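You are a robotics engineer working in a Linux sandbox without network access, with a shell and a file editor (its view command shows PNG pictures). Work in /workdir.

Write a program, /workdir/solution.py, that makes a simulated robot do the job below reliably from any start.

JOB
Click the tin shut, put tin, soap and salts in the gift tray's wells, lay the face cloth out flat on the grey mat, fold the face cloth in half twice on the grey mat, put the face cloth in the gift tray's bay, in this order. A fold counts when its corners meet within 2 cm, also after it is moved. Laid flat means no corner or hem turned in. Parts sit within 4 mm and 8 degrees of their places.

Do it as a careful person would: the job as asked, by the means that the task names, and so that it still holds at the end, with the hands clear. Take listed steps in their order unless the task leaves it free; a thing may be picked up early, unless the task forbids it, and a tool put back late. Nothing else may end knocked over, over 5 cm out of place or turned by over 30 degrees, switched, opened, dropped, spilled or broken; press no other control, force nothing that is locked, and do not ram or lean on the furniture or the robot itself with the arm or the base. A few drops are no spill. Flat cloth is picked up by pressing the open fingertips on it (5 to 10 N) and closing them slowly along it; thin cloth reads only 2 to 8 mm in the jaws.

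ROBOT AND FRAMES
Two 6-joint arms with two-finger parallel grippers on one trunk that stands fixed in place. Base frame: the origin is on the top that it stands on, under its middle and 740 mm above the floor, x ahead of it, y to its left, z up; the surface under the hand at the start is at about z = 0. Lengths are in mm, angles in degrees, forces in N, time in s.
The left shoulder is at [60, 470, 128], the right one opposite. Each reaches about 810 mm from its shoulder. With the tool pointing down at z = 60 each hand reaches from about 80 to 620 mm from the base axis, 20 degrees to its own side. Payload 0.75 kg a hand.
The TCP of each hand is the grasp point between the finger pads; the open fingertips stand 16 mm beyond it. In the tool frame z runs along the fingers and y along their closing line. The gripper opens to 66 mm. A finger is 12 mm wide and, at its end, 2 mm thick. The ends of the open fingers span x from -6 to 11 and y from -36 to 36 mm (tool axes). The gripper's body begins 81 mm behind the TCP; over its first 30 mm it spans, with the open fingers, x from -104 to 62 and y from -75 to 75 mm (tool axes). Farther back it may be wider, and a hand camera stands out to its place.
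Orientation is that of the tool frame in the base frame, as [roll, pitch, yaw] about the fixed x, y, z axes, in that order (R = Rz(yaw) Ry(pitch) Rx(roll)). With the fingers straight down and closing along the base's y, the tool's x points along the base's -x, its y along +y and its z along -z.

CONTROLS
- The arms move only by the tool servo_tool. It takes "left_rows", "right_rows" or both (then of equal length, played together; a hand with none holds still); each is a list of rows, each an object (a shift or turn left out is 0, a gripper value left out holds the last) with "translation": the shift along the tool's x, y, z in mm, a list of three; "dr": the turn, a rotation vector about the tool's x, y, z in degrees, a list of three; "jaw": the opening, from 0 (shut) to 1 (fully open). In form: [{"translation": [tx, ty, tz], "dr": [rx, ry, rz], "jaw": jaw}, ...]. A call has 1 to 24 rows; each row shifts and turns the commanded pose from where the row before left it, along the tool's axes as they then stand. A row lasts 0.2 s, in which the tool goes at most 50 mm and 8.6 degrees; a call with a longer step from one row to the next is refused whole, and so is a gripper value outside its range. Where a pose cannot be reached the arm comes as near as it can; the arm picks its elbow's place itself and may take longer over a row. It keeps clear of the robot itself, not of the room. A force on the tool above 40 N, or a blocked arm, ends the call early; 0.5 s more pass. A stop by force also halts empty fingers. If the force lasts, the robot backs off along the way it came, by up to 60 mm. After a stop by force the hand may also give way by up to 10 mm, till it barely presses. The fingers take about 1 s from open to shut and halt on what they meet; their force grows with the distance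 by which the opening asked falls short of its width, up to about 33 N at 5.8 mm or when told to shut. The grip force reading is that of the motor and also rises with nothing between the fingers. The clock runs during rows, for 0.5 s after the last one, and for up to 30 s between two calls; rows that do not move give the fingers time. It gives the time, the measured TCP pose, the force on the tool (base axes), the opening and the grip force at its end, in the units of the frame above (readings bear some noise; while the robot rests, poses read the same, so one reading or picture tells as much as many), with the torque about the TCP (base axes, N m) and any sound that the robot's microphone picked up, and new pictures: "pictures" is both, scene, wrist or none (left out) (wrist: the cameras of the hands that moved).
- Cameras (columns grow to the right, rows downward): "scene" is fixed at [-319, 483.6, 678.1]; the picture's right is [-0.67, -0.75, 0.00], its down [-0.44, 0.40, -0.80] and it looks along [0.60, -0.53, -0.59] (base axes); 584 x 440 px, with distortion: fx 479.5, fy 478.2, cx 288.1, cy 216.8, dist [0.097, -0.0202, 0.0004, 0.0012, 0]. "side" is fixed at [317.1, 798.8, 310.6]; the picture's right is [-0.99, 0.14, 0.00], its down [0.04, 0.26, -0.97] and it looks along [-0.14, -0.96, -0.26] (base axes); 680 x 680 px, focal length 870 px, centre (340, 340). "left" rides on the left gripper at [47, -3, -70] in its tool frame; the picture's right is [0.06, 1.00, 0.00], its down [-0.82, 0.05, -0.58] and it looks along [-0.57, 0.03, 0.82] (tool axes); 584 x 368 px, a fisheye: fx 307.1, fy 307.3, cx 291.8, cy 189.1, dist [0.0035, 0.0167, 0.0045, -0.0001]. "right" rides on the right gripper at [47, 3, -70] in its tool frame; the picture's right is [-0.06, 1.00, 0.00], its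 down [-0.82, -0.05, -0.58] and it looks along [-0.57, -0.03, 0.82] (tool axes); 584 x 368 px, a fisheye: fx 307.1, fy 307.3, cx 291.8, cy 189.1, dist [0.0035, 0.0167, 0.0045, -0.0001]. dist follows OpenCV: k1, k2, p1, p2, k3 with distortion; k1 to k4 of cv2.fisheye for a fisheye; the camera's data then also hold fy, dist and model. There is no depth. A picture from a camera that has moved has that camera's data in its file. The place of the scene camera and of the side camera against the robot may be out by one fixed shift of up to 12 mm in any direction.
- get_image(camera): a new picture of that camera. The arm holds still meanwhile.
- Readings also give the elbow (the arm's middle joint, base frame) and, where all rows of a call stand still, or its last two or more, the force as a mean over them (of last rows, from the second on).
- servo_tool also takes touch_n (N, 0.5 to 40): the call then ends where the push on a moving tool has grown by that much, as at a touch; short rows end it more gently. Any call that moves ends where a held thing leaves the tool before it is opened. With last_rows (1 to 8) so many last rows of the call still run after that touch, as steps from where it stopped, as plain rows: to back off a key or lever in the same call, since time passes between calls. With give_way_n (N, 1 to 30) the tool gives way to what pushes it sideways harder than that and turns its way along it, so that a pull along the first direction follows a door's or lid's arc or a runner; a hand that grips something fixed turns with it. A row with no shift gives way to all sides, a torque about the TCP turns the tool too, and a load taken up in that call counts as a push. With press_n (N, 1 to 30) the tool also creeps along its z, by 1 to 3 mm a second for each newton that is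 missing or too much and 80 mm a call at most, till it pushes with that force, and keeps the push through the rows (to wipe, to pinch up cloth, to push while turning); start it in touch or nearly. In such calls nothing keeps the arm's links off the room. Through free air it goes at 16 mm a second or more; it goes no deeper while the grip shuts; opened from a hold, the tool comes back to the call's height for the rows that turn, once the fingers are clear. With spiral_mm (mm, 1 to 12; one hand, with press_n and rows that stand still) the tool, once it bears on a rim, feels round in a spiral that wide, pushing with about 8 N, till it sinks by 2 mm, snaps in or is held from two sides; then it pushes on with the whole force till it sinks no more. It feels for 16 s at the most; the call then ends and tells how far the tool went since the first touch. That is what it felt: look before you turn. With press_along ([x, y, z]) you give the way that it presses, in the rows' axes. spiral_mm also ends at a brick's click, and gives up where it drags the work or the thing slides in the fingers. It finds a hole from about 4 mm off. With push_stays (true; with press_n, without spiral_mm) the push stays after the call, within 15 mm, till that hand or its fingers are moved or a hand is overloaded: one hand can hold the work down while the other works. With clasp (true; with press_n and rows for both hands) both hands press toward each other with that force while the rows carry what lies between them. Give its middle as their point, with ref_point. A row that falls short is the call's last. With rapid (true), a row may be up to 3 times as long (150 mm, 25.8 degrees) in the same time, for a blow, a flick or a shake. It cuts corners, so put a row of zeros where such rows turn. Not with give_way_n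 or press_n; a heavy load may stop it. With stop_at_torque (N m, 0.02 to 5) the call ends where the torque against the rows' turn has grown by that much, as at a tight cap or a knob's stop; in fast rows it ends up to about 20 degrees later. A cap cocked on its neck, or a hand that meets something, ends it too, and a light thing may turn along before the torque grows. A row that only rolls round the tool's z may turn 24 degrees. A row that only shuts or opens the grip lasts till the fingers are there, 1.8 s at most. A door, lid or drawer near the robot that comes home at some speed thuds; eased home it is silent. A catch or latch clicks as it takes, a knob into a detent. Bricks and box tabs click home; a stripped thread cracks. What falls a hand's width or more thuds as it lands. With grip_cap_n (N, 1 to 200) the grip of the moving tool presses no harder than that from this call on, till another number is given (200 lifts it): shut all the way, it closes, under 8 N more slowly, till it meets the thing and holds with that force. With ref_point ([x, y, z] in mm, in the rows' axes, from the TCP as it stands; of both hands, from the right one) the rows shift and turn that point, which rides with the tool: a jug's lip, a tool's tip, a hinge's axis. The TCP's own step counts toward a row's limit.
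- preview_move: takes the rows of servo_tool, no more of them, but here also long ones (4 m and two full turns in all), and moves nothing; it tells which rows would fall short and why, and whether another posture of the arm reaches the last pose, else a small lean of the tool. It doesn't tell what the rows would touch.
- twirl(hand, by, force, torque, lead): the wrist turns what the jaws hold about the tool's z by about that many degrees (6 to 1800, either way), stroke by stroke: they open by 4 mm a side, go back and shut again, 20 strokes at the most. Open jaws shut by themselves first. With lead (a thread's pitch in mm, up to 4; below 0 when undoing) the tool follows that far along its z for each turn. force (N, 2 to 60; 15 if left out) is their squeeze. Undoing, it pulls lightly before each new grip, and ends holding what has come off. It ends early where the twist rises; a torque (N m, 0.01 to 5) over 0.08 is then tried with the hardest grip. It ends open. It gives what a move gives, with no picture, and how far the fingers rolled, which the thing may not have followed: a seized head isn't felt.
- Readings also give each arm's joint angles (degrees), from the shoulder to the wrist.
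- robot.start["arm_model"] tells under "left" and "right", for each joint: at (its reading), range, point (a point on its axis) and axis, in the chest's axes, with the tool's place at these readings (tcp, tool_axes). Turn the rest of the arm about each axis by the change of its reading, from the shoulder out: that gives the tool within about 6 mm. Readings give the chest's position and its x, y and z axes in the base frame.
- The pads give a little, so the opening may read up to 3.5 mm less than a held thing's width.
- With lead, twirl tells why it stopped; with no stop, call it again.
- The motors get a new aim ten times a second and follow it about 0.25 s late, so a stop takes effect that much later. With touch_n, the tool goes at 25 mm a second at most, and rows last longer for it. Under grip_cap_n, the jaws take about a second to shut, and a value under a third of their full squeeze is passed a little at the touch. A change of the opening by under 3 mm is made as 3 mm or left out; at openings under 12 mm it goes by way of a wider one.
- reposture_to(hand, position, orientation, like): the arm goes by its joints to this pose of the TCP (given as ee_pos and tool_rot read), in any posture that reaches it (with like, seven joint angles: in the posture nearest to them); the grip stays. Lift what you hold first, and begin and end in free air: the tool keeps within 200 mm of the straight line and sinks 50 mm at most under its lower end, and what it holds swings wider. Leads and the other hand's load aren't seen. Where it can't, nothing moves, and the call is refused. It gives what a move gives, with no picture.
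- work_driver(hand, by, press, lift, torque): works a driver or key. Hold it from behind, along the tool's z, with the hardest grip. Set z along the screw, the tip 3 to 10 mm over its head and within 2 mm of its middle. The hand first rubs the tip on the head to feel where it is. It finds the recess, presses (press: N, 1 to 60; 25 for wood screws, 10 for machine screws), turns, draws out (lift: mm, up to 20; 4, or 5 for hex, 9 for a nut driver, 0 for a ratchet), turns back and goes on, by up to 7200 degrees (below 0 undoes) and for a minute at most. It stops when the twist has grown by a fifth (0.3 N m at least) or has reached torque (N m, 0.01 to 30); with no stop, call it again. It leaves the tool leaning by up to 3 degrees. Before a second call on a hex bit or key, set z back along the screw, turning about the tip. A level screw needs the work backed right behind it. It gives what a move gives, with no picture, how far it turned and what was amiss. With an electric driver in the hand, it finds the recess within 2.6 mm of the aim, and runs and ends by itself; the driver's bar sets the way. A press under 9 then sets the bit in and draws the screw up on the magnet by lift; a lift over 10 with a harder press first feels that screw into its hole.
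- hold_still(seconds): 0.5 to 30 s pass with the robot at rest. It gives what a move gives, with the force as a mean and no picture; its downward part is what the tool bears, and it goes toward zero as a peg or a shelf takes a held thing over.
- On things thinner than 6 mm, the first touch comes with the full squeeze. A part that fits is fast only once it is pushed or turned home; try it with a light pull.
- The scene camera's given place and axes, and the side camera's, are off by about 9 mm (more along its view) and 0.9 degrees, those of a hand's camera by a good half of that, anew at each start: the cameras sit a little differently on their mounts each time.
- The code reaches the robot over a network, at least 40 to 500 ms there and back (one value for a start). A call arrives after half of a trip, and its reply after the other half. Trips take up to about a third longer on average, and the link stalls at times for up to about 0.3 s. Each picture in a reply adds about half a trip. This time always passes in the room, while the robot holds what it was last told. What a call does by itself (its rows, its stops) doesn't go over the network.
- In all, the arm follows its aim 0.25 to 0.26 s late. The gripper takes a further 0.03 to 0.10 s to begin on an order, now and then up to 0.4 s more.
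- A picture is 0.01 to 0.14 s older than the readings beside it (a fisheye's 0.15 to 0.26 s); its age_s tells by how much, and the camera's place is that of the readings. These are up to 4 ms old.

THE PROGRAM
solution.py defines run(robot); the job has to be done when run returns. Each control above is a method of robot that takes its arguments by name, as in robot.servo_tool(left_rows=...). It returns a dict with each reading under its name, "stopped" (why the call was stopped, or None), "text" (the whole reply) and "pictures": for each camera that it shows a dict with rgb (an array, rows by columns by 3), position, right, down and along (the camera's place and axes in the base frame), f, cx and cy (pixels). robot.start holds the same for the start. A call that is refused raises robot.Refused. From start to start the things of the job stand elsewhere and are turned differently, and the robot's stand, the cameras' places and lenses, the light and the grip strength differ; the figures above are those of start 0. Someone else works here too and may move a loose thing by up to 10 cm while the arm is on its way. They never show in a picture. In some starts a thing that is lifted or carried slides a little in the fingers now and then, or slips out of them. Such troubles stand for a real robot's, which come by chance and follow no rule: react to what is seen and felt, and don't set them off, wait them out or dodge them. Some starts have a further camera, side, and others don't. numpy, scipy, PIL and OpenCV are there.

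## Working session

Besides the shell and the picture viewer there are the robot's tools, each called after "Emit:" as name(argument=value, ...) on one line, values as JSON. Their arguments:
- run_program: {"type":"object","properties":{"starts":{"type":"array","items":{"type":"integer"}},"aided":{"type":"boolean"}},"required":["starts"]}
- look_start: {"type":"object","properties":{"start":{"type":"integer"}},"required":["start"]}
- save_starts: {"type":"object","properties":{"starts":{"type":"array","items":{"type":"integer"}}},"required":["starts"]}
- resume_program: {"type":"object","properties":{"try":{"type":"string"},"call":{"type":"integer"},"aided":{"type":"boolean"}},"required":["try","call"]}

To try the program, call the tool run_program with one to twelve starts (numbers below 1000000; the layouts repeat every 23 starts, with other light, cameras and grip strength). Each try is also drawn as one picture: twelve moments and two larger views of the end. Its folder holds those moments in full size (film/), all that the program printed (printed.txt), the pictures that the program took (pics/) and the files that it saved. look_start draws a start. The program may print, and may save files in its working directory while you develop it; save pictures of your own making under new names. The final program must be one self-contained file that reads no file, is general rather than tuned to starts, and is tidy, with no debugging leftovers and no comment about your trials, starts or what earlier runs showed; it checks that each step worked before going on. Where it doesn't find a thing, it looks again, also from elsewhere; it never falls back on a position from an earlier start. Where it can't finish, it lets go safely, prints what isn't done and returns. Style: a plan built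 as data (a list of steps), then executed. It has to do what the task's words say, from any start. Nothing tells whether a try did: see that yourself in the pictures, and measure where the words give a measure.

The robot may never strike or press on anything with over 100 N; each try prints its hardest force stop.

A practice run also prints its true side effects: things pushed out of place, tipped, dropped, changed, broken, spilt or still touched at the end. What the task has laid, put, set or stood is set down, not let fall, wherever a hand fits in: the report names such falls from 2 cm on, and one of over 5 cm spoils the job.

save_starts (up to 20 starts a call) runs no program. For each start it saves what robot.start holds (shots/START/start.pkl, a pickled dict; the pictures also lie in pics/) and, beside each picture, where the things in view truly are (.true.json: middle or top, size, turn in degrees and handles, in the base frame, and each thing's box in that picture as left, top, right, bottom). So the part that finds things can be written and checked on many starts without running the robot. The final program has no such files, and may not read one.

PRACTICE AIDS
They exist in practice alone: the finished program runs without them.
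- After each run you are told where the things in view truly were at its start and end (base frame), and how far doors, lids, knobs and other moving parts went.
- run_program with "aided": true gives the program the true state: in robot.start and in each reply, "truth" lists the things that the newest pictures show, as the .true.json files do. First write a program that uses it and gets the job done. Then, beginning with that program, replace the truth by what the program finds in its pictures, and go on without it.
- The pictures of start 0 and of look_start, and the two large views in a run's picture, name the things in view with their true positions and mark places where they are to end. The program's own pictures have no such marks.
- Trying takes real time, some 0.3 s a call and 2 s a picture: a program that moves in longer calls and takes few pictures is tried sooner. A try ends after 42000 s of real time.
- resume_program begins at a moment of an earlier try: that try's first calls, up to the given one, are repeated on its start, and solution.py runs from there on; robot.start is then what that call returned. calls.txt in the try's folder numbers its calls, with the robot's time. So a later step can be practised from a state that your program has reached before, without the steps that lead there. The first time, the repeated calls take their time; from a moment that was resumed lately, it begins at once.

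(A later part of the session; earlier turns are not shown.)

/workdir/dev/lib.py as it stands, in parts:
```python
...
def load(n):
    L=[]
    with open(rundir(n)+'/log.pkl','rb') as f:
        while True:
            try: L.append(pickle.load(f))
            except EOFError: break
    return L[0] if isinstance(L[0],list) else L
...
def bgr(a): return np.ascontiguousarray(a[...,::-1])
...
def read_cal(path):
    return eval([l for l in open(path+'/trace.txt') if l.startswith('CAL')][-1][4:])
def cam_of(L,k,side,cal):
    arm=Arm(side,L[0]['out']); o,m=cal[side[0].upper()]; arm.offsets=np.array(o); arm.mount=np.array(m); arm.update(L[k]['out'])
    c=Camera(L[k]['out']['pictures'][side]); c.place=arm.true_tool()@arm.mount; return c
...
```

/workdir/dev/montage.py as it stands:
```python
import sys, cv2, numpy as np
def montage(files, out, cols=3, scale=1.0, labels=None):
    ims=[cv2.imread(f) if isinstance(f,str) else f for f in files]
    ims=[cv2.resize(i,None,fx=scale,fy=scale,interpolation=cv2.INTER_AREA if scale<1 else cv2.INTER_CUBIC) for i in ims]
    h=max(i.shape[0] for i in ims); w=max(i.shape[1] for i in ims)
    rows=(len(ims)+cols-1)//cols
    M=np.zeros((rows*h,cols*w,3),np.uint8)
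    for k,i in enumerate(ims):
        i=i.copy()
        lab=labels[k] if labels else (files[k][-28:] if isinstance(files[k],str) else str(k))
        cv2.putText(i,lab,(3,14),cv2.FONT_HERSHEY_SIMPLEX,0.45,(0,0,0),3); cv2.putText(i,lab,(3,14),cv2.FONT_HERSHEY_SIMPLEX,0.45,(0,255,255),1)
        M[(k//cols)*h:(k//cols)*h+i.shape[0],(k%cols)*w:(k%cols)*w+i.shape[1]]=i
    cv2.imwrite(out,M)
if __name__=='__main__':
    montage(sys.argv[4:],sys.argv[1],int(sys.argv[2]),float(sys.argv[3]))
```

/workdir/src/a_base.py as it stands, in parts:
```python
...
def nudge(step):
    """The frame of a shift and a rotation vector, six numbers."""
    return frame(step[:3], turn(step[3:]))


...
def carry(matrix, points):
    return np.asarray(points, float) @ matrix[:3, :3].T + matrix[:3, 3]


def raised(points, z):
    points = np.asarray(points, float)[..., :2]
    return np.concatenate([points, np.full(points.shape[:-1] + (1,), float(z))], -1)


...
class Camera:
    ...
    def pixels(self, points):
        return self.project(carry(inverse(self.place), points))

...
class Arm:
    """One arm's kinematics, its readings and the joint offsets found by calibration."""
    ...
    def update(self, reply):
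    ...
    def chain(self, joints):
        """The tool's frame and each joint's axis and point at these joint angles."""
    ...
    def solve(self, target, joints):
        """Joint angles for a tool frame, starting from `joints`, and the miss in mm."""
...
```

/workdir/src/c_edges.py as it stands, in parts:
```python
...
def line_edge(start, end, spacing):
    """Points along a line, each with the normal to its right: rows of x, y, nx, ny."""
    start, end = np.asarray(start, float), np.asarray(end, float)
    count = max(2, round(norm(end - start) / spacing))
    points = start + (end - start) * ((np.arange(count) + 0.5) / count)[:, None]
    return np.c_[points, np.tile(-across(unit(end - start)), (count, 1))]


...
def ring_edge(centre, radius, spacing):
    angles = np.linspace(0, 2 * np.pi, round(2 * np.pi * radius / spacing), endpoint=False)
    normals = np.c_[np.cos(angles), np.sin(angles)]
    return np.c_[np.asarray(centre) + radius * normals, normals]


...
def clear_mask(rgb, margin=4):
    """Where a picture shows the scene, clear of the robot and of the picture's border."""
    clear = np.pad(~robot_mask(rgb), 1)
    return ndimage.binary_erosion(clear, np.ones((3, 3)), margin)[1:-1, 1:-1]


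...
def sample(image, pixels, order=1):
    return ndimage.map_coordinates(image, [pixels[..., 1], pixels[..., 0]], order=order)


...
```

View /workdir/tmp/m1.png

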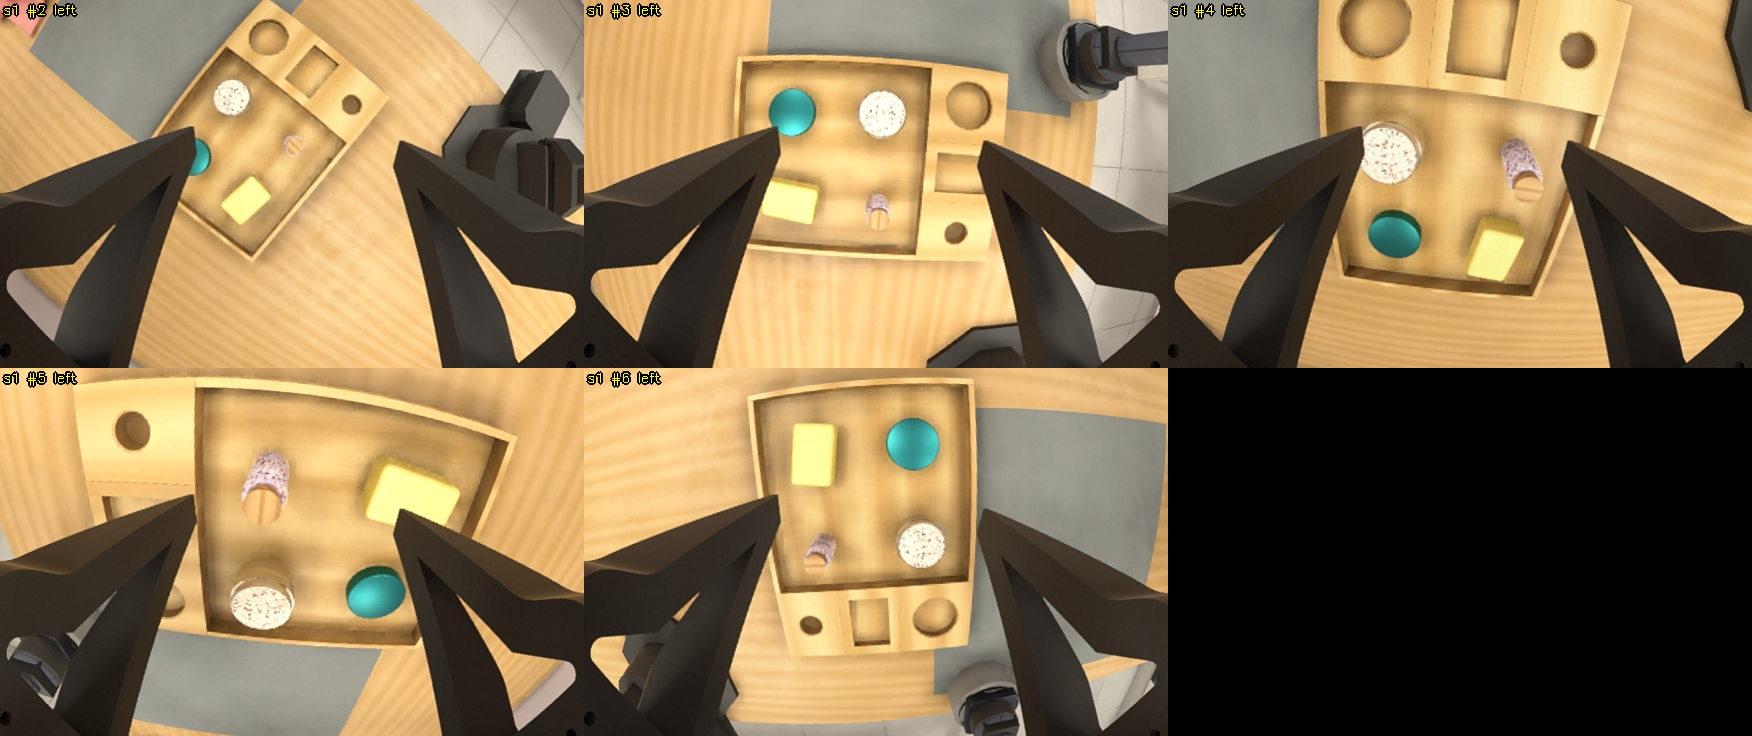

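```bash
cd /workdir && cat > dev/t12.py <<'E'
exec(open('/workdir/dev/lib.py').read())
ims=[];labs=[]
for s in (1,2,3,4,5,6,10,12):
    p='/workdir/runs/005_start%d'%s; L=load(p); cal=read_cal(p); T=np.array(cal['tray'])
    for k in (4,):
        if 'left' not in (L[k]['out'].get('pictures') or {}): continue
        c=cam_of(L,k,'left',cal)
        for pt in ((-50,12,25),(-48,-85,12),(48,-82,20),(50,14,37)):
            u,v=c.pixels(carry(T,pt)); r=55
            M=np.array([[110/r,0,110-u*110/r],[0,110/r,110-v*110/r]]); ims.append(cv2.warpAffine(bgr(c.rgb),M,(220,220),flags=cv2.INTER_CUBIC)); labs.append('s%d'%s)
montage(ims,'/workdir/tmp/m1.png',8,1,labs)
E
python3 dev/t12.py
```

```text
(no output)
```

View /workdir/tmp/m1.png

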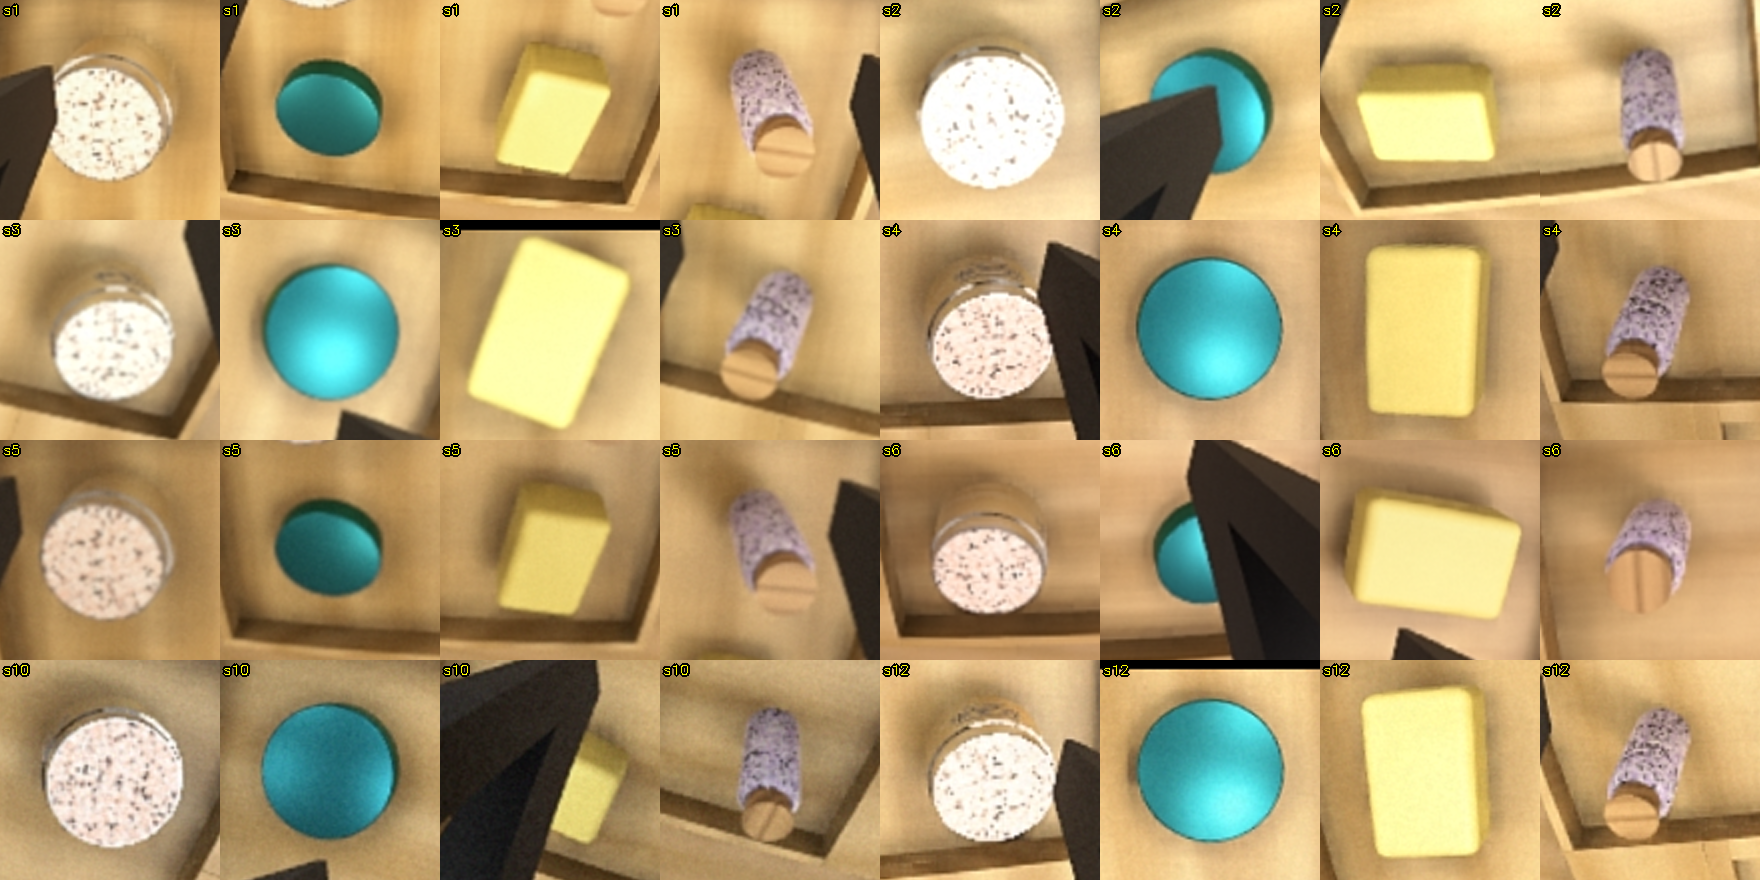

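```bash
cd /workdir && cat > dev/t13.py <<'E'
exec(open('/workdir/dev/lib.py').read())
def history(p,side):
    L=load(p); arm=Arm(side,L[0]['out']); cmd=arm.read.copy(); q=arm.joints.copy(); out=[]
    # readings: pose vs joints model
    for c in L[1:]:
        if c['name']!='servo_tool': continue
        if 'press_n' in c['kw'] or c['out']['stopped']: break
        rows=c['kw'].get(side+'_rows')
        if not rows: continue
        qs=[]
        for r in rows:
            cmd=cmd@nudge(np.r_[r['translation'],r['dr']]); q,m=arm.solve(cmd,q); qs.append(q)
        arm.update(c['out']); qm,_=arm.solve(arm.read,arm.joints)
        out.append((np.array(qs),qm,arm.joints.copy(),arm))
    return out
D={}
for p in sorted(glob.glob('/workdir/runs/00[45]_*')):
    for side in ('left','right'):
        h=history(p,side); D[p,side]=h
pickle.dump({k:[(a,b,c) for a,b,c,_ in v] for k,v in D.items()},open('/workdir/tmp/fr.pkl','wb'))
for key in list(D)[:3]+list(D)[16:18]:
    print(key); prev=None
    for qs,qm,qj,arm in D[key]:
        dirs=[]
        for j in range(6):
            d=np.diff(np.r_[prev[j] if prev is not None else qs[0,j],qs[:,j]]); d=d[np.abs(d)>.02]
            k=len(d)-1
            while k>0 and d[k-1]*d[-1]>0: k-=1
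            dirs.append(d[k:].sum() if len(d) else 0)
        _,ax,pt=arm.chain(qm); prev=qs[-1]
        print('  e',(qm-qs[-1]).round(2),'run',np.round(dirs,0),'q',qm.round(0), 'rd',np.abs(qm-qj).max().round(2))
E
python3 dev/t13.py
```

```text
('/workdir/runs/004_start1', 'left')
  e [-0.55 -0.19  0.39  0.41 -0.79 -0.42] run [-27. -42.  41.   0.   4. -49.] q [ 24. -26. 112.   0.  93.  -1.] rd 0.1
  e [-0.21 -0.82  0.83 -0.3  -0.34 -0.51] run [ 23.  22. -34.  26.  15.  88.] q [ 47.  -5.  79.  26. 109.  87.] rd 0.06
  e [-0.07 -0.59 -0.01 -0.03  0.08 -0.1 ] run [  2.   3.  10. -11. -36.  55.] q [ 49.  -1.  88.  15.  73. 143.] rd 0.16
  e [-0.07 -0.59 -0.12 -0.04 -0.21  0.38] run [ 12.   7.   7. -10.   8. -77.] q [61.  6. 95.  5. 81. 66.] rd 0.09
  e [ 0.15  0.6  -0.2  -0.01 -0.03  0.34] run [ -12.   -3.   12.   -5.  -11. -101.] q [ 50.   4. 107.  -0.  70. -35.] rd 0.06
  e [-0.15 -0.49  0.57  0.12 -0.21  0.14] run [  2.  11. -31.  -7.  13. -98.] q [  51.   14.   76.   -7.   83. -133.] rd 0.07
  e [-0.25  0.39 -0.14  0.27  0.05  0.3 ] run [ 13. -21.  14. -12.  -9.  -6.] q [  64.   -6.   89.  -19.   74. -139.] rd 0.15
  e [ 0.12 -0.55  0.79 -0.28  0.14  0.35] run [16.  9. -9. -4. -3.  3.] q [  80.    2.   81.  -24.   70. -136.] rd 0.15
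  e [-0.11 -0.42  0.41 -0.01 -0.06 -0.33] run [-29.  12.  -7.  29.  19.  58.] q [ 51.  15.  75.   5.  89. -78.] rd 0.09
  e [ 0.09  0.53 -0.02 -0.43  0.08  0.3 ] run [ 27. -21.  42.  -6. -45.  78.] q [ 78.  -5. 116.  -0.  45.   0.] rd 0.15
  e [ 0.11 -0.85  1.28 -0.45 -0.64  0.3 ] run [  0.   8. -29.   0.  36.   0.] q [78.  2. 88. -0. 80.  0.] rd 0.12
  e [ 0.19 -0.44  0.07 -0.81  0.68  0.71] run [ -7.  19.  -0.   0. -53.   1.] q [71. 21. 96. -1. 28.  2.] rd 0.29
  e [ 0.18 -0.54  0.62 -0.74 -0.06  0.41] run [-7.  0. -4.  5. 14. 80.] q [64. 21. 93.  3. 42. 81.] rd 0.06
  e [-0.9  -0.29  1.05  0.99 -0.43 -0.63] run [-39. -47.  -2.  -5.  53. -82.] q [ 23. -26. 113.   1.  94.  -1.] rd 0.1
('/workdir/runs/004_start1', 'right')
  e [-0.48 -0.12  0.26  0.41 -0.63 -0.25] run [-24. -29.  23.   0.   6. -37.] q [ 14. -29. 114.   0.  94.  -1.] rd 0.08
  e [-0.57 -0.41  0.93  0.51 -0.21 -0.84] run [-21.  11.  -9.  23.   8.  70.] q [ -7. -18. 105.  24. 102.  68.] rd 0.07
  e [-0.53  0.24 -0.21  0.6  -0.33  0.07] run [ 14.  -5.   7. -23.   3. -69.] q [  7. -22. 111.   1. 105.   0.] rd 0.05
  e [-0.41 -0.52  0.63  0.66 -0.13 -0.02] run [ 15.   5.  -3. -23.  -7. -67.] q [ 22. -18. 109. -22.  99. -67.] rd 0.1
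  e [ 0.4  -0.47  0.92 -0.67  0.11  0.82] run [ 59.  11. -22.  -9. -20. -74.] q [  82.  -11.   87.  -20.   81. -140.] rd 0.08
  e [ 0.09 -0.41  0.65 -0.58 -0.3   0.01] run [-15.  27. -12.  17.   4. -14.] q [  66.   16.   75.   -3.   85. -154.] rd 0.04
  e [ 0.11  0.96  0.3  -0.56 -0.59 -0.05] run [  1.  -7.  -4.  16.  23. 179.] q [ 68.  10.  70.  14. 108.  24.] rd 0.09
  e [ 0.33  1.02  0.03 -0.87 -0.3   0.13] run [ 0. -2.  0.  4.  4. 38.] q [ 68.   9.  70.  17. 112.  63.] rd 0.09
  e [ 0.54  0.38  0.02 -0.72 -0.22 -0.06] run [ -7. -19.  21.   2. -35.  77.] q [ 61. -11.  91.  19.  77. 139.] rd 0.07
  e [ 0.15 -0.19  0.56 -0.65 -0.43  0.85] run [ 23.  19.  -1. -19.   2. -37.] q [ 83.   7.  96.  -1.  77. 103.] rd 0.04
  e [ 0.67  0.7  -0.19 -0.76  0.1   1.  ] run [ -14.  -16.    9.    1.   -3. -102.] q [ 70.  -8. 104.  -1.  75.   1.] rd 0.16
  e [ 0.44 -0.29  0.28 -1.05  0.02  0.86] run [ -1.  13.  -0.   0. -28.   0.] q [ 69.   4. 104.  -1.  47.   1.] rd 0.05
  e [-0.26 -0.47  1.17  0.59 -0.19 -0.01] run [-55. -33.  -3.  -4.  48.  -7.] q [ 14. -29. 115.   1.  95.  -1.] rd 0.07
('/workdir/runs/004_start11', 'left')
  e [-0.76 -0.14  0.21  0.61 -0.55 -0.72] run [-37. -50.  54.   0.   4. -59.] q [ 23. -26. 112.   1.  94.  -2.] rd 0.07
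  e [-0.42 -0.95  0.89 -0.09 -0.13 -0.49] run [ 23.  22. -34.  26.  15.  88.] q [ 47.  -5.  79.  26. 109.  87.] rd 0.1
  e [-0.38  0.11  0.21  0.39 -0.16 -0.34] run [  9.  -3.  17. -11. -37.  55.] q [ 56.  -7.  95.  16.  72. 142.] rd 0.04
  e [-0.04 -0.98  0.02 -0.04 -0.5   0.36] run [ 13.   8.   8. -10.   7. -76.] q [ 69.  -1. 103.   5.  79.  67.] rd 0.08
  e [ 0.17  0.32 -0.16  0.05  0.12  0.27] run [ -13.   -3.   12.   -5.  -11. -102.] q [ 56.  -3. 114.   0.  69. -35.] rd 0.06
  e [-0.22 -0.65  0.65  0.17 -0.18  0.27] run [  2.  11. -29.  -7.  12. -97.] q [  58.    7.   86.   -7.   80. -133.] rd 0.08
  e [ 0.3   0.02  0.2  -0.26 -0.    0.86] run [ 14. -20.  11. -12.  -6.  -5.] q [  73.  -13.   96.  -20.   74. -137.] rd 0.13
  e [ 0.47 -0.57  0.73 -0.55  0.19  0.52] run [ 11.  23. -25.  -3.   0.  -1.] q [  84.   10.   72.  -24.   72. -137.] rd 0.06
  e [ 0.1  -0.89  1.04 -0.29 -0.49  0.05] run [-27.  13.  -9.  28.  21.  62.] q [ 57.  22.  64.   5.  93. -76.] rd 0.1
  e [ 0.05  0.72 -0.1  -0.17 -0.01 -0.05] run [ 23. -11.  31.  -5. -44.  76.] q [80. 13. 94. -0. 49. -0.] rd 0.16
  e [ 0.04 -0.67  0.74 -0.42 -0.37  0.13] run [  0.  12. -37.   0.  40.   0.] q [80. 23. 58. -0. 89.  0.] rd 0.15
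  e [ 0.05 -0.35  0.19 -0.24  0.78  0.21] run [ -5.  15.  -1.  -4. -49.   6.] q [74. 39. 66. -4. 41.  6.] rd 0.05
  e [ 0.04 -0.49  0.44 -0.14  0.05 -0.15] run [-6.  0. -4.  5. 14. 82.] q [68. 39. 62.  1. 54. 88.] rd 0.08
  e [-1.04 -0.23  0.5   0.91 -0.45 -0.78] run [-44. -65.  -0.  -3.  41. -89.] q [ 23. -26. 112.   1.  94.  -2.] rd 0.03
('/workdir/runs/005_start1', 'left')
  e [-0.87 -0.27  0.39  0.61 -0.72 -0.64] run [-39. -43.  43.   0.   3. -50.] q [ 12. -27. 115.   1.  92.  -1.] rd 0.1
  e [-0.32 -0.96  0.95 -0.19 -0.39 -0.47] run [ 30.  32. -49.  30.  21.  88.] q [ 42.   4.  66.  30. 113.  87.] rd 0.1
  e [-0.06  0.1   0.1   0.11 -0.05 -0.29] run [ 11. -10.  27. -13. -41.  53.] q [ 54.  -5.  93.  17.  72. 140.] rd 0.15
  e [ 0.07 -0.72 -0.13 -0.31 -0.52  0.39] run [ 12.   6.  10. -10.   5. -75.] q [ 66.  -0. 102.   7.  77.  66.] rd 0.05
  e [ 0.15  0.21 -0.11  0.04  0.06  0.29] run [ -14.   -5.   10.   -5.   -8. -103.] q [ 52.  -4. 112.   2.  70. -37.] rd 0.16
  e [-0.27 -0.95  1.06  0.3  -0.52  0.07] run [  7.  10. -30. -12.  11. -93.] q [  58.    5.   83.   -9.   80. -131.] rd 0.1
  e [-0.66 -0.03  0.09  0.71 -0.46 -1.08] run [-46. -33.  32.  12.  11. 130.] q [ 12. -27. 114.   3.  91.  -2.] rd 0.16
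  e [-0.74 -0.14  0.17  0.71 -0.43 -1.05] run [0 0 0 0 0 0] q [ 12. -27. 115.   3.  91.  -2.] rd 0.1
  e [ 0.48 -0.5   0.58 -0.75  0.23  0.83] run [  64.   19.  -20.  -19.  -21. -106.] q [  77.   -9.   95.  -16.   70. -106.] rd 0.08
  e [ 0.44 -0.53  0.73 -0.88  0.12  0.76] run [  6.   9. -10.  -7.  -2. -29.] q [  82.   -0.   85.  -23.   69. -135.] rd 0.12
  e [ 0.31  0.06  0.02 -0.49 -0.32  0.15] run [ -5.   0.   9.  24.   5. 134.] q [78. -0. 93.  2. 73. -1.] rd 0.05
  e [-1.09 -0.84  1.    1.02 -0.44 -1.12] run [-66.   1.  -1.  -3.  18.  -8.] q [ 10. -28. 116.   3.  91.  -2.] rd 0.1
('/workdir/runs/005_start1', 'right')
  e [-0.43  0.17  0.07  0.5  -0.53 -0.5 ] run [-26. -28.  25.   0.   4. -37.] q [ 12. -26. 114.   1.  92.  -1.] rd 0.05
  e [ 0.24 -0.68  0.85 -0.47 -0.15  0.1 ] run [ 44.  10. -25.  17. -10. 143.] q [ 57. -18.  90.  17.  85. 143.] rd 0.08
  e [ 0.44 -0.27  0.37 -0.64 -0.06  0.22] run [  7.  13. -14.  -1.   0.   2.] q [ 65.  -4.  76.  16.  85. 145.] rd 0.2
  e [ 0.41  0.59 -0.11 -0.54  0.12  0.77] run [   7.   -7.    5.  -20.    1. -172.] q [ 72. -10.  81.  -4.  86. -27.] rd 0.14
  e [ 0.59  0.3   0.03 -0.67  0.08  0.83] run [   6.   -6.    8.  -14.    0. -114.] q [  77.  -16.   89.  -18.   86. -141.] rd 0.08
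  e [ 0.44 -0.25  0.34 -0.58 -0.    0.15] run [ -6.  21. -15.  30.  21. 174.] q [ 71.   4.  74.  12. 106.  32.] rd 0.08
  e [ 0.38 -0.5   0.55 -0.63 -0.46 -0.04] run [-1.  3. -1.  5.  2. 30.] q [ 70.   6.  74.  17. 108.  62.] rd 0.05
  e [ 0.28  0.48 -0.03 -0.58  0.06  0.4 ] run [  2. -16.  31. -17. -36. -64.] q [ 72.  -9. 105.  -0.  72.  -2.] rd 0.09
  e [ 0.27 -0.22  0.22 -0.13  0.17  0.49] run [  4.  18. -40. -19.  42. -63.] q [ 75.   8.  65. -19. 114. -65.] rd 0.06
  e [ 0.28 -0.41 -0.13 -0.43  0.06  0.32] run [ -6.   9.   6.  17. -29. -90.] q [  69.   17.   71.   -2.   85. -155.] rd 0.11
  e [ 0.1   0.24 -0.24  0.08 -0.16 -0.51] run [-39. -41.  42.   2.   6. 134.] q [ 29. -24. 113.   0.  88. -21.] rd 0.08
  e [-0.66  0.05  0.06  0.7  -0.34 -1.03] run [-16.  -3.   1.  -0.   2.  20.] q [ 12. -27. 114.   1.  90.  -2.] rd 0.06
  e [-0.65  0.11  0.03  0.62 -0.32 -0.34] run [   8.   -8.    7.  -17.  -18. -136.] q [  20.  -35.  121.  -16.   72. -137.] rd 0.05
  e [-0.2  -0.75 -0.18  0.47  0.21 -0.54] run [  8.  34.   8.  17. -20. 111.] q [ 28.  -1. 126.   1.  53. -26.] rd 0.11
  e [-0.1  -0.66 -0.24  0.46  0.26 -0.38] run [ 0.  4.  2.  0. -6.  0.] q [ 28.   3. 128.   1.  47. -26.] rd 0.06
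```

```bash
cd /workdir && cat > dev/t13.py <<'E'
exec(open('/workdir/dev/lib.py').read())
def history(p,side):
    L=load(p); arm=Arm(side,L[0]['out']); cmd=arm.read.copy(); q=arm.joints.copy(); out=[]; q0=q.copy()
    for c in L[1:]:
        if c['name']!='servo_tool': continue
        if 'press_n' in c['kw'] or c['out']['stopped']: break
        rows=c['kw'].get(side+'_rows')
        if not rows: continue
        qs=[]
        for r in rows:
            cmd=cmd@nudge(np.r_[r['translation'],r['dr']]); q,m=arm.solve(cmd,q); qs.append(q)
        if m>.5: break
        arm.update(c['out']); qm,_=arm.solve(arm.read,arm.joints)
        now,ax,pt=arm.chain(q)
        # d q / d (left twist about the point 300,0,200)
        J=np.r_[np.cross(ax,np.array([300,0,200.])-pt).T*np.pi/180,ax.T]
        tcp=now[:3,3]; com=carry(now,[0,0,-100])
        g=lambda p,j: -np.cross(ax[j],p-pt[j])[2]/1000
        G=np.array([[g(pt[2],j)*(j<2),g(pt[4],j)*(j<4),g(com,j)] for j in range(6)])
        out.append((np.array(qs),qm,np.linalg.inv(J),G,np.abs(np.array(rows[-1]['translation'])).max()<1e-3))
    return q0,out
D={}
for p in sorted(glob.glob('/workdir/runs/00[45]_*')):
    for side in ('left','right'): D[p,side]=history(p,side)
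pickle.dump(D,open('/workdir/tmp/fr.pkl','wb'))
E
python3 dev/t13.py; cat > dev/t14.py <<'E'
exec(open('/workdir/dev/lib.py').read())
D=pickle.load(open('/workdir/tmp/fr.pkl','rb'))
def res(par,keys,ret=False):
    f=par[:6]; sag=par[6:24].reshape(6,3); w=np.abs(par[24:30]); out=[];Es=[]
    for k in keys:
        q0,h=D[k]; s=np.zeros(6); last=q0; A=[];b=[]
        for qs,qm,Ji,G,_ in h:
            for q in qs: s=np.clip(s-(q-last)/w,-1,1); last=q
            b.append(qm-qs[-1]-s*f-(sag*G).sum(1)); A.append(Ji)
        A=np.vstack(A); b=np.concatenate(b); E=np.linalg.lstsq(A,b,rcond=None)[0]; out.append(b-A@E); Es.append(E)
    return (out,Es) if ret else np.r_[np.concatenate(out),.01*par[6:24]]
keys=[k for k in D if len(D[k][1])>=6]
r=least_squares(res,np.r_[[.3,.7,.4,.3,.3,.3],np.zeros(18),[.3,.7,.4,.3,.3,.3]],args=(keys,),loss='soft_l1',f_scale=.15,max_nfev=15)
print(r.x[:6],r.x[6:24].reshape(6,3),r.x[24:],sep='\n')
o,Es=res(r.x,keys,True); print('rms',np.concatenate(o).reshape(-1,6).std(0))
for k,a,E in list(zip(keys,o,Es))[:12]: print(k[0][-10:],k[1],a.reshape(-1,6).std(0),E)
for k in keys[:12]:
    rr=least_squares(lambda f:res(np.r_[f,r.x[6:]],[k]),r.x[:6]); print(k[0][-10:],k[1],rr.x,rr.fun[:-18].reshape(-1,6).std(0))
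print(o[0].reshape(-1,6))
E
python3 dev/t14.py
```

```text
[0.13 0.49 0.4  0.12 0.16 0.18]
[[-0.    0.    0.  ]
 [ 0.38  1.02  0.79]
 [ 0.   -0.1   1.42]
 [-0.    0.78  4.83]
 [-0.   -0.    3.16]
 [ 0.    0.    0.34]]
[0.24 0.37 0.36 0.29 0.27 0.95]
rms [0.16 0.22 0.24 0.15 0.2  0.23]
004_start1 left [0.14 0.17 0.18 0.18 0.18 0.19] [ 0.62  0.33  9.48 -0.97 -0.73  0.11]
004_start1 right [0.13 0.25 0.18 0.08 0.15 0.21] [ 0.8   0.44  7.95  0.71 -0.83 -0.12]
04_start11 left [0.12 0.17 0.15 0.17 0.17 0.15] [ 0.01  0.45 10.71 -1.17 -0.65  0.07]
04_start11 right [0.11 0.19 0.23 0.11 0.2  0.18] [ 1.36 -0.06  6.78  0.54 -0.64 -0.16]
04_start14 left [0.11 0.17 0.17 0.19 0.19 0.24] [ 0.53 -0.08  9.59 -0.96 -0.75 -0.01]
04_start14 right [0.11 0.22 0.17 0.1  0.19 0.16] [ 0.75 -0.11  9.59  0.86 -0.74 -0.07]
04_start15 left [0.1  0.26 0.26 0.19 0.24 0.2 ] [-0.35  0.79  9.39 -1.03 -0.71  0.05]
04_start15 right [0.13 0.14 0.12 0.14 0.14 0.16] [ 1.05  0.52  6.38  0.35 -0.92 -0.07]
04_start17 left [0.15 0.41 0.51 0.19 0.27 0.21] [-0.01  0.07 10.66 -1.22 -0.45  0.25]
04_start17 right [0.15 0.31 0.32 0.16 0.26 0.15] [ 0.58 -0.27  2.79 -0.04 -0.8  -0.01]
04_start19 left [0.22 0.14 0.18 0.19 0.18 0.36] [-0.2  -0.23  9.65 -0.98 -0.7   0.01]
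04_start19 right [0.17 0.18 0.19 0.11 0.2  0.24] [-0.38  0.3   8.04  0.67 -0.65  0.02]
004_start1 left [0.1  0.5  0.42 0.2  0.19 0.1 ] [0.14 0.17 0.18 0.17 0.18 0.18]
004_start1 right [0.14 0.49 0.42 0.12 0.14 0.22] [0.13 0.25 0.18 0.08 0.15 0.2 ]
04_start11 left [0.09 0.56 0.37 0.13 0.18 0.19] [0.12 0.15 0.14 0.17 0.17 0.15]
04_start11 right [0.13 0.47 0.4  0.12 0.28 0.24] [0.11 0.19 0.23 0.11 0.17 0.17]
04_start14 left [0.15 0.49 0.33 0.14 0.14 0.1 ] [0.11 0.17 0.15 0.19 0.19 0.22]
04_start14 right [0.04 0.56 0.37 0.18 0.12 0.14] [0.07 0.21 0.17 0.08 0.18 0.15]
04_start15 left [0.11 0.68 0.45 0.08 0.25 0.16] [0.09 0.18 0.25 0.18 0.23 0.2 ]
04_start15 right [0.19 0.43 0.33 0.1  0.2  0.24] [0.11 0.13 0.11 0.14 0.13 0.15]
04_start17 left [0.12 0.65 0.38 0.13 0.2  0.21] [0.14 0.38 0.51 0.18 0.26 0.2 ]
04_start17 right [0.17 0.52 0.52 0.18 0.17 0.2 ] [0.15 0.31 0.3  0.14 0.26 0.15]
04_start19 left [0.2  0.45 0.32 0.21 0.2  0.2 ] [0.22 0.13 0.16 0.18 0.17 0.36]
04_start19 right [0.08 0.54 0.4  0.1  0.1  0.17] [0.17 0.17 0.19 0.11 0.18 0.24]
[[ 0.03 -0.19  0.26 -0.17 -0.29 -0.05]
 [ 0.1   0.08 -0.01 -0.08  0.06 -0.17]
 [ 0.18  0.16 -0.03 -0.13  0.04  0.15]
 [ 0.05  0.03  0.04  0.05  0.16  0.08]
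 [ 0.11  0.28 -0.03 -0.2   0.01  0.17]
 [ 0.07  0.06 -0.09 -0.1   0.06 -0.08]
 [-0.26  0.21 -0.21  0.34 -0.06 -0.18]
 [-0.06  0.03 -0.04  0.15 -0.09  0.09]
 [-0.15  0.13 -0.23  0.09  0.24 -0.15]
 [ 0.06  0.17  0.05  0.26  0.05 -0.12]
 [-0.   -0.25  0.52 -0.   -0.31  0.13]
 [ 0.09 -0.06  0.07 -0.    0.42  0.38]
 [ 0.09 -0.12  0.08 -0.27  0.07  0.37]
 [-0.33 -0.3   0.12  0.29  0.07 -0.26]]
```

```bash
cd /workdir && cat > dev/t15.py <<'E'
exec(open('/workdir/dev/lib.py').read())
def chroma(rgb):
    l=np.log(cv2.GaussianBlur(rgb.astype(np.float32),(0,0),1.5)+8); return np.stack([l[...,0]-l[...,1],l[...,2]-l[...,1],l[...,1]],-1)
for p in sorted(glob.glob('/workdir/runs/00[5678]_*')):
    try: cal=read_cal(p)
    except Exception: continue
    L=load(p); T=np.array(cal['tray'])
    ks=[k for k in range(2,7) if 'left' in (L[k]['out'].get('pictures') or {}) and L[k]['name']=='servo_tool']
    if len(ks)<4: continue
    for k in ks[1:4:2]:
        c=cam_of(L,k,'left',cal); ch=chroma(c.rgb); clear=clear_mask(c.rgb,8)
        def med(pts):
            px=c.pixels(carry(T,pts)); ok=sample(clear.astype(np.uint8),px,0)>0
            return np.median(np.stack([sample(ch[...,i],px[ok]) for i in range(3)],-1),0) if ok.sum()>3 else np.full(3,np.nan)
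        wood=med(raised(np.r_[line_edge((0,-130),(0,50),5),line_edge((-90,-35),(90,-35),5)],6))
        out=[med(raised(ring_edge(q[:2],r,2),q[2]))-wood for q,r in (((-50,12,39),15),((-48,-85,18),15),((48,-82,34),12),((50,14,20),4))]
        print(p[-9:],k,'wood',wood,'tin',out[0],'lid',out[1],'soap',out[2],'tube',out[3])
E
python3 dev/t15.py
```

```text
05_start1 3 wood [ 0.17 -0.4   5.39] tin [-0.17  0.34  0.17] lid [-1.11  0.36 -0.26] soap [-0.17  0.05  0.18] tube [-0.01  0.36 -0.13]
05_start1 5 wood [ 0.19 -0.41  5.31] tin [-0.15  0.28  0.19] lid [-1.05  0.37 -0.2 ] soap [-0.19 -0.01  0.26] tube [-0.06  0.4   0.06]
5_start10 3 wood [ 0.16 -0.34  5.12] tin [-0.08  0.29  0.25] lid [-1.21  0.41 -0.25] soap [-0.11 -0.15  0.29] tube [-0.01  0.24 -0.16]
5_start10 5 wood [ 0.16 -0.32  5.11] tin [-0.03  0.25  0.18] lid [-1.09  0.39 -0.1 ] soap [-0.11 -0.14  0.38] tube [-0.02  0.39 -0.3 ]
5_start12 3 wood [ 0.16 -0.35  5.36] tin [-0.15  0.3   0.18] lid [-1.14  0.37 -0.07] soap [-0.14 -0.07  0.19] tube [ 0.06 -0.02 -0.07]
5_start12 5 wood [ 0.19 -0.37  5.19] tin [-0.14  0.31  0.27] lid [-1.15  0.4  -0.29] soap [-0.11 -0.14  0.23] tube [-0.04  0.4  -0.14]
05_start2 3 wood [ 0.14 -0.33  5.38] tin [-0.13  0.29  0.18] lid [-1.17  0.37 -0.31] soap [-0.14 -0.01  0.19] tube [-0.01  0.31 -0.25]
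05_start2 5 wood [ 0.16 -0.35  5.22] tin [-0.04  0.26  0.16] lid [-1.08  0.4  -0.21] soap [-0.13 -0.11  0.32] tube [-0.04  0.39 -0.24]
05_start3 3 wood [ 0.15 -0.34  5.3 ] tin [-0.13  0.27  0.22] lid [-1.15  0.38 -0.02] soap [-0.13 -0.11  0.23] tube [ 0.06 -0.04 -0.09]
05_start3 5 wood [ 0.17 -0.37  5.26] tin [-0.11  0.29  0.23] lid [-1.18  0.41 -0.14] soap [-0.11 -0.15  0.24] tube [-0.06  0.4  -0.09]
05_start4 3 wood [ 0.19 -0.33  5.2 ] tin [-0.08  0.25  0.2 ] lid [-1.18  0.37 -0.03] soap [-0.09 -0.18  0.24] tube [ 0.05 -0.03 -0.11]
05_start4 5 wood [ 0.2  -0.37  5.03] tin [-0.05  0.28  0.28] lid [-1.18  0.42 -0.31] soap [-0.09 -0.17  0.28] tube [-0.06  0.42 -0.03]
05_start5 3 wood [ 0.21 -0.39  5.11] tin [-0.1   0.28  0.27] lid [-1.17  0.39 -0.31] soap [-0.12 -0.11  0.29] tube [-0.03  0.36 -0.23]
05_start5 5 wood [ 0.22 -0.44  5.11] tin [-0.05  0.3   0.18] lid [-1.15  0.43 -0.35] soap [-0.11 -0.15  0.32] tube [-0.07  0.45  0.01]
05_start6 3 wood [ 0.21 -0.31  5.18] tin [-0.1   0.24  0.19] lid [-1.15  0.35  0.02] soap [-0.15 -0.08  0.29] tube [ 0.05  0.04 -0.11]
05_start6 5 wood [ 0.22 -0.36  5.05] tin [-0.07  0.28  0.18] lid [-1.19  0.41 -0.24] soap [-0.15 -0.08  0.3 ] tube [-0.04  0.38 -0.31]
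07_start0 3 wood [ 0.15 -0.31  5.19] tin [-0.1   0.25  0.21] lid [-1.16  0.36  0.03] soap [-0.13 -0.11  0.28] tube [ 0.01  0.19 -0.15]
07_start0 5 wood [ 0.17 -0.35  5.08] tin [-0.09  0.28  0.27] lid [-1.18  0.41 -0.23] soap [-0.14 -0.09  0.37] tube [-0.03  0.41 -0.34]
7_start11 3 wood [ 0.15 -0.33  5.37] tin [-0.14  0.31  0.19] lid [-1.16  0.39 -0.27] soap [-0.15 -0.06  0.2 ] tube [ 0.02  0.12 -0.12]
7_start11 5 wood [ 0.17 -0.34  5.26] tin [-0.12  0.28  0.24] lid [-1.1   0.41 -0.3 ] soap [-0.17  0.01  0.31] tube [-0.05  0.4  -0.17]
07_start7 3 wood [ 0.13 -0.27  5.32] tin [-0.1   0.25  0.12] lid [-1.09  0.33  0.04] soap [-0.14  0.01  0.2 ] tube [ 0.06  0.07 -0.15]
07_start7 5 wood [ 0.17 -0.33  5.27] tin [-0.14  0.29  0.24] lid [-1.17  0.4  -0.24] soap [-0.17 -0.01  0.27] tube [-0.02  0.36 -0.42]
07_start9 3 wood [ 0.22 -0.39  5.31] tin [-0.16  0.27  0.19] lid [-1.16  0.39 -0.11] soap [-0.22 -0.07  0.26] tube [ 0.05 -0.03 -0.07]
07_start9 5 wood [ 0.23 -0.43  5.22] tin [-0.06  0.28  0.16] lid [-1.18  0.42 -0.14] soap [-0.01  0.08 -1.06] tube [-0.05  0.4  -0.31]
```

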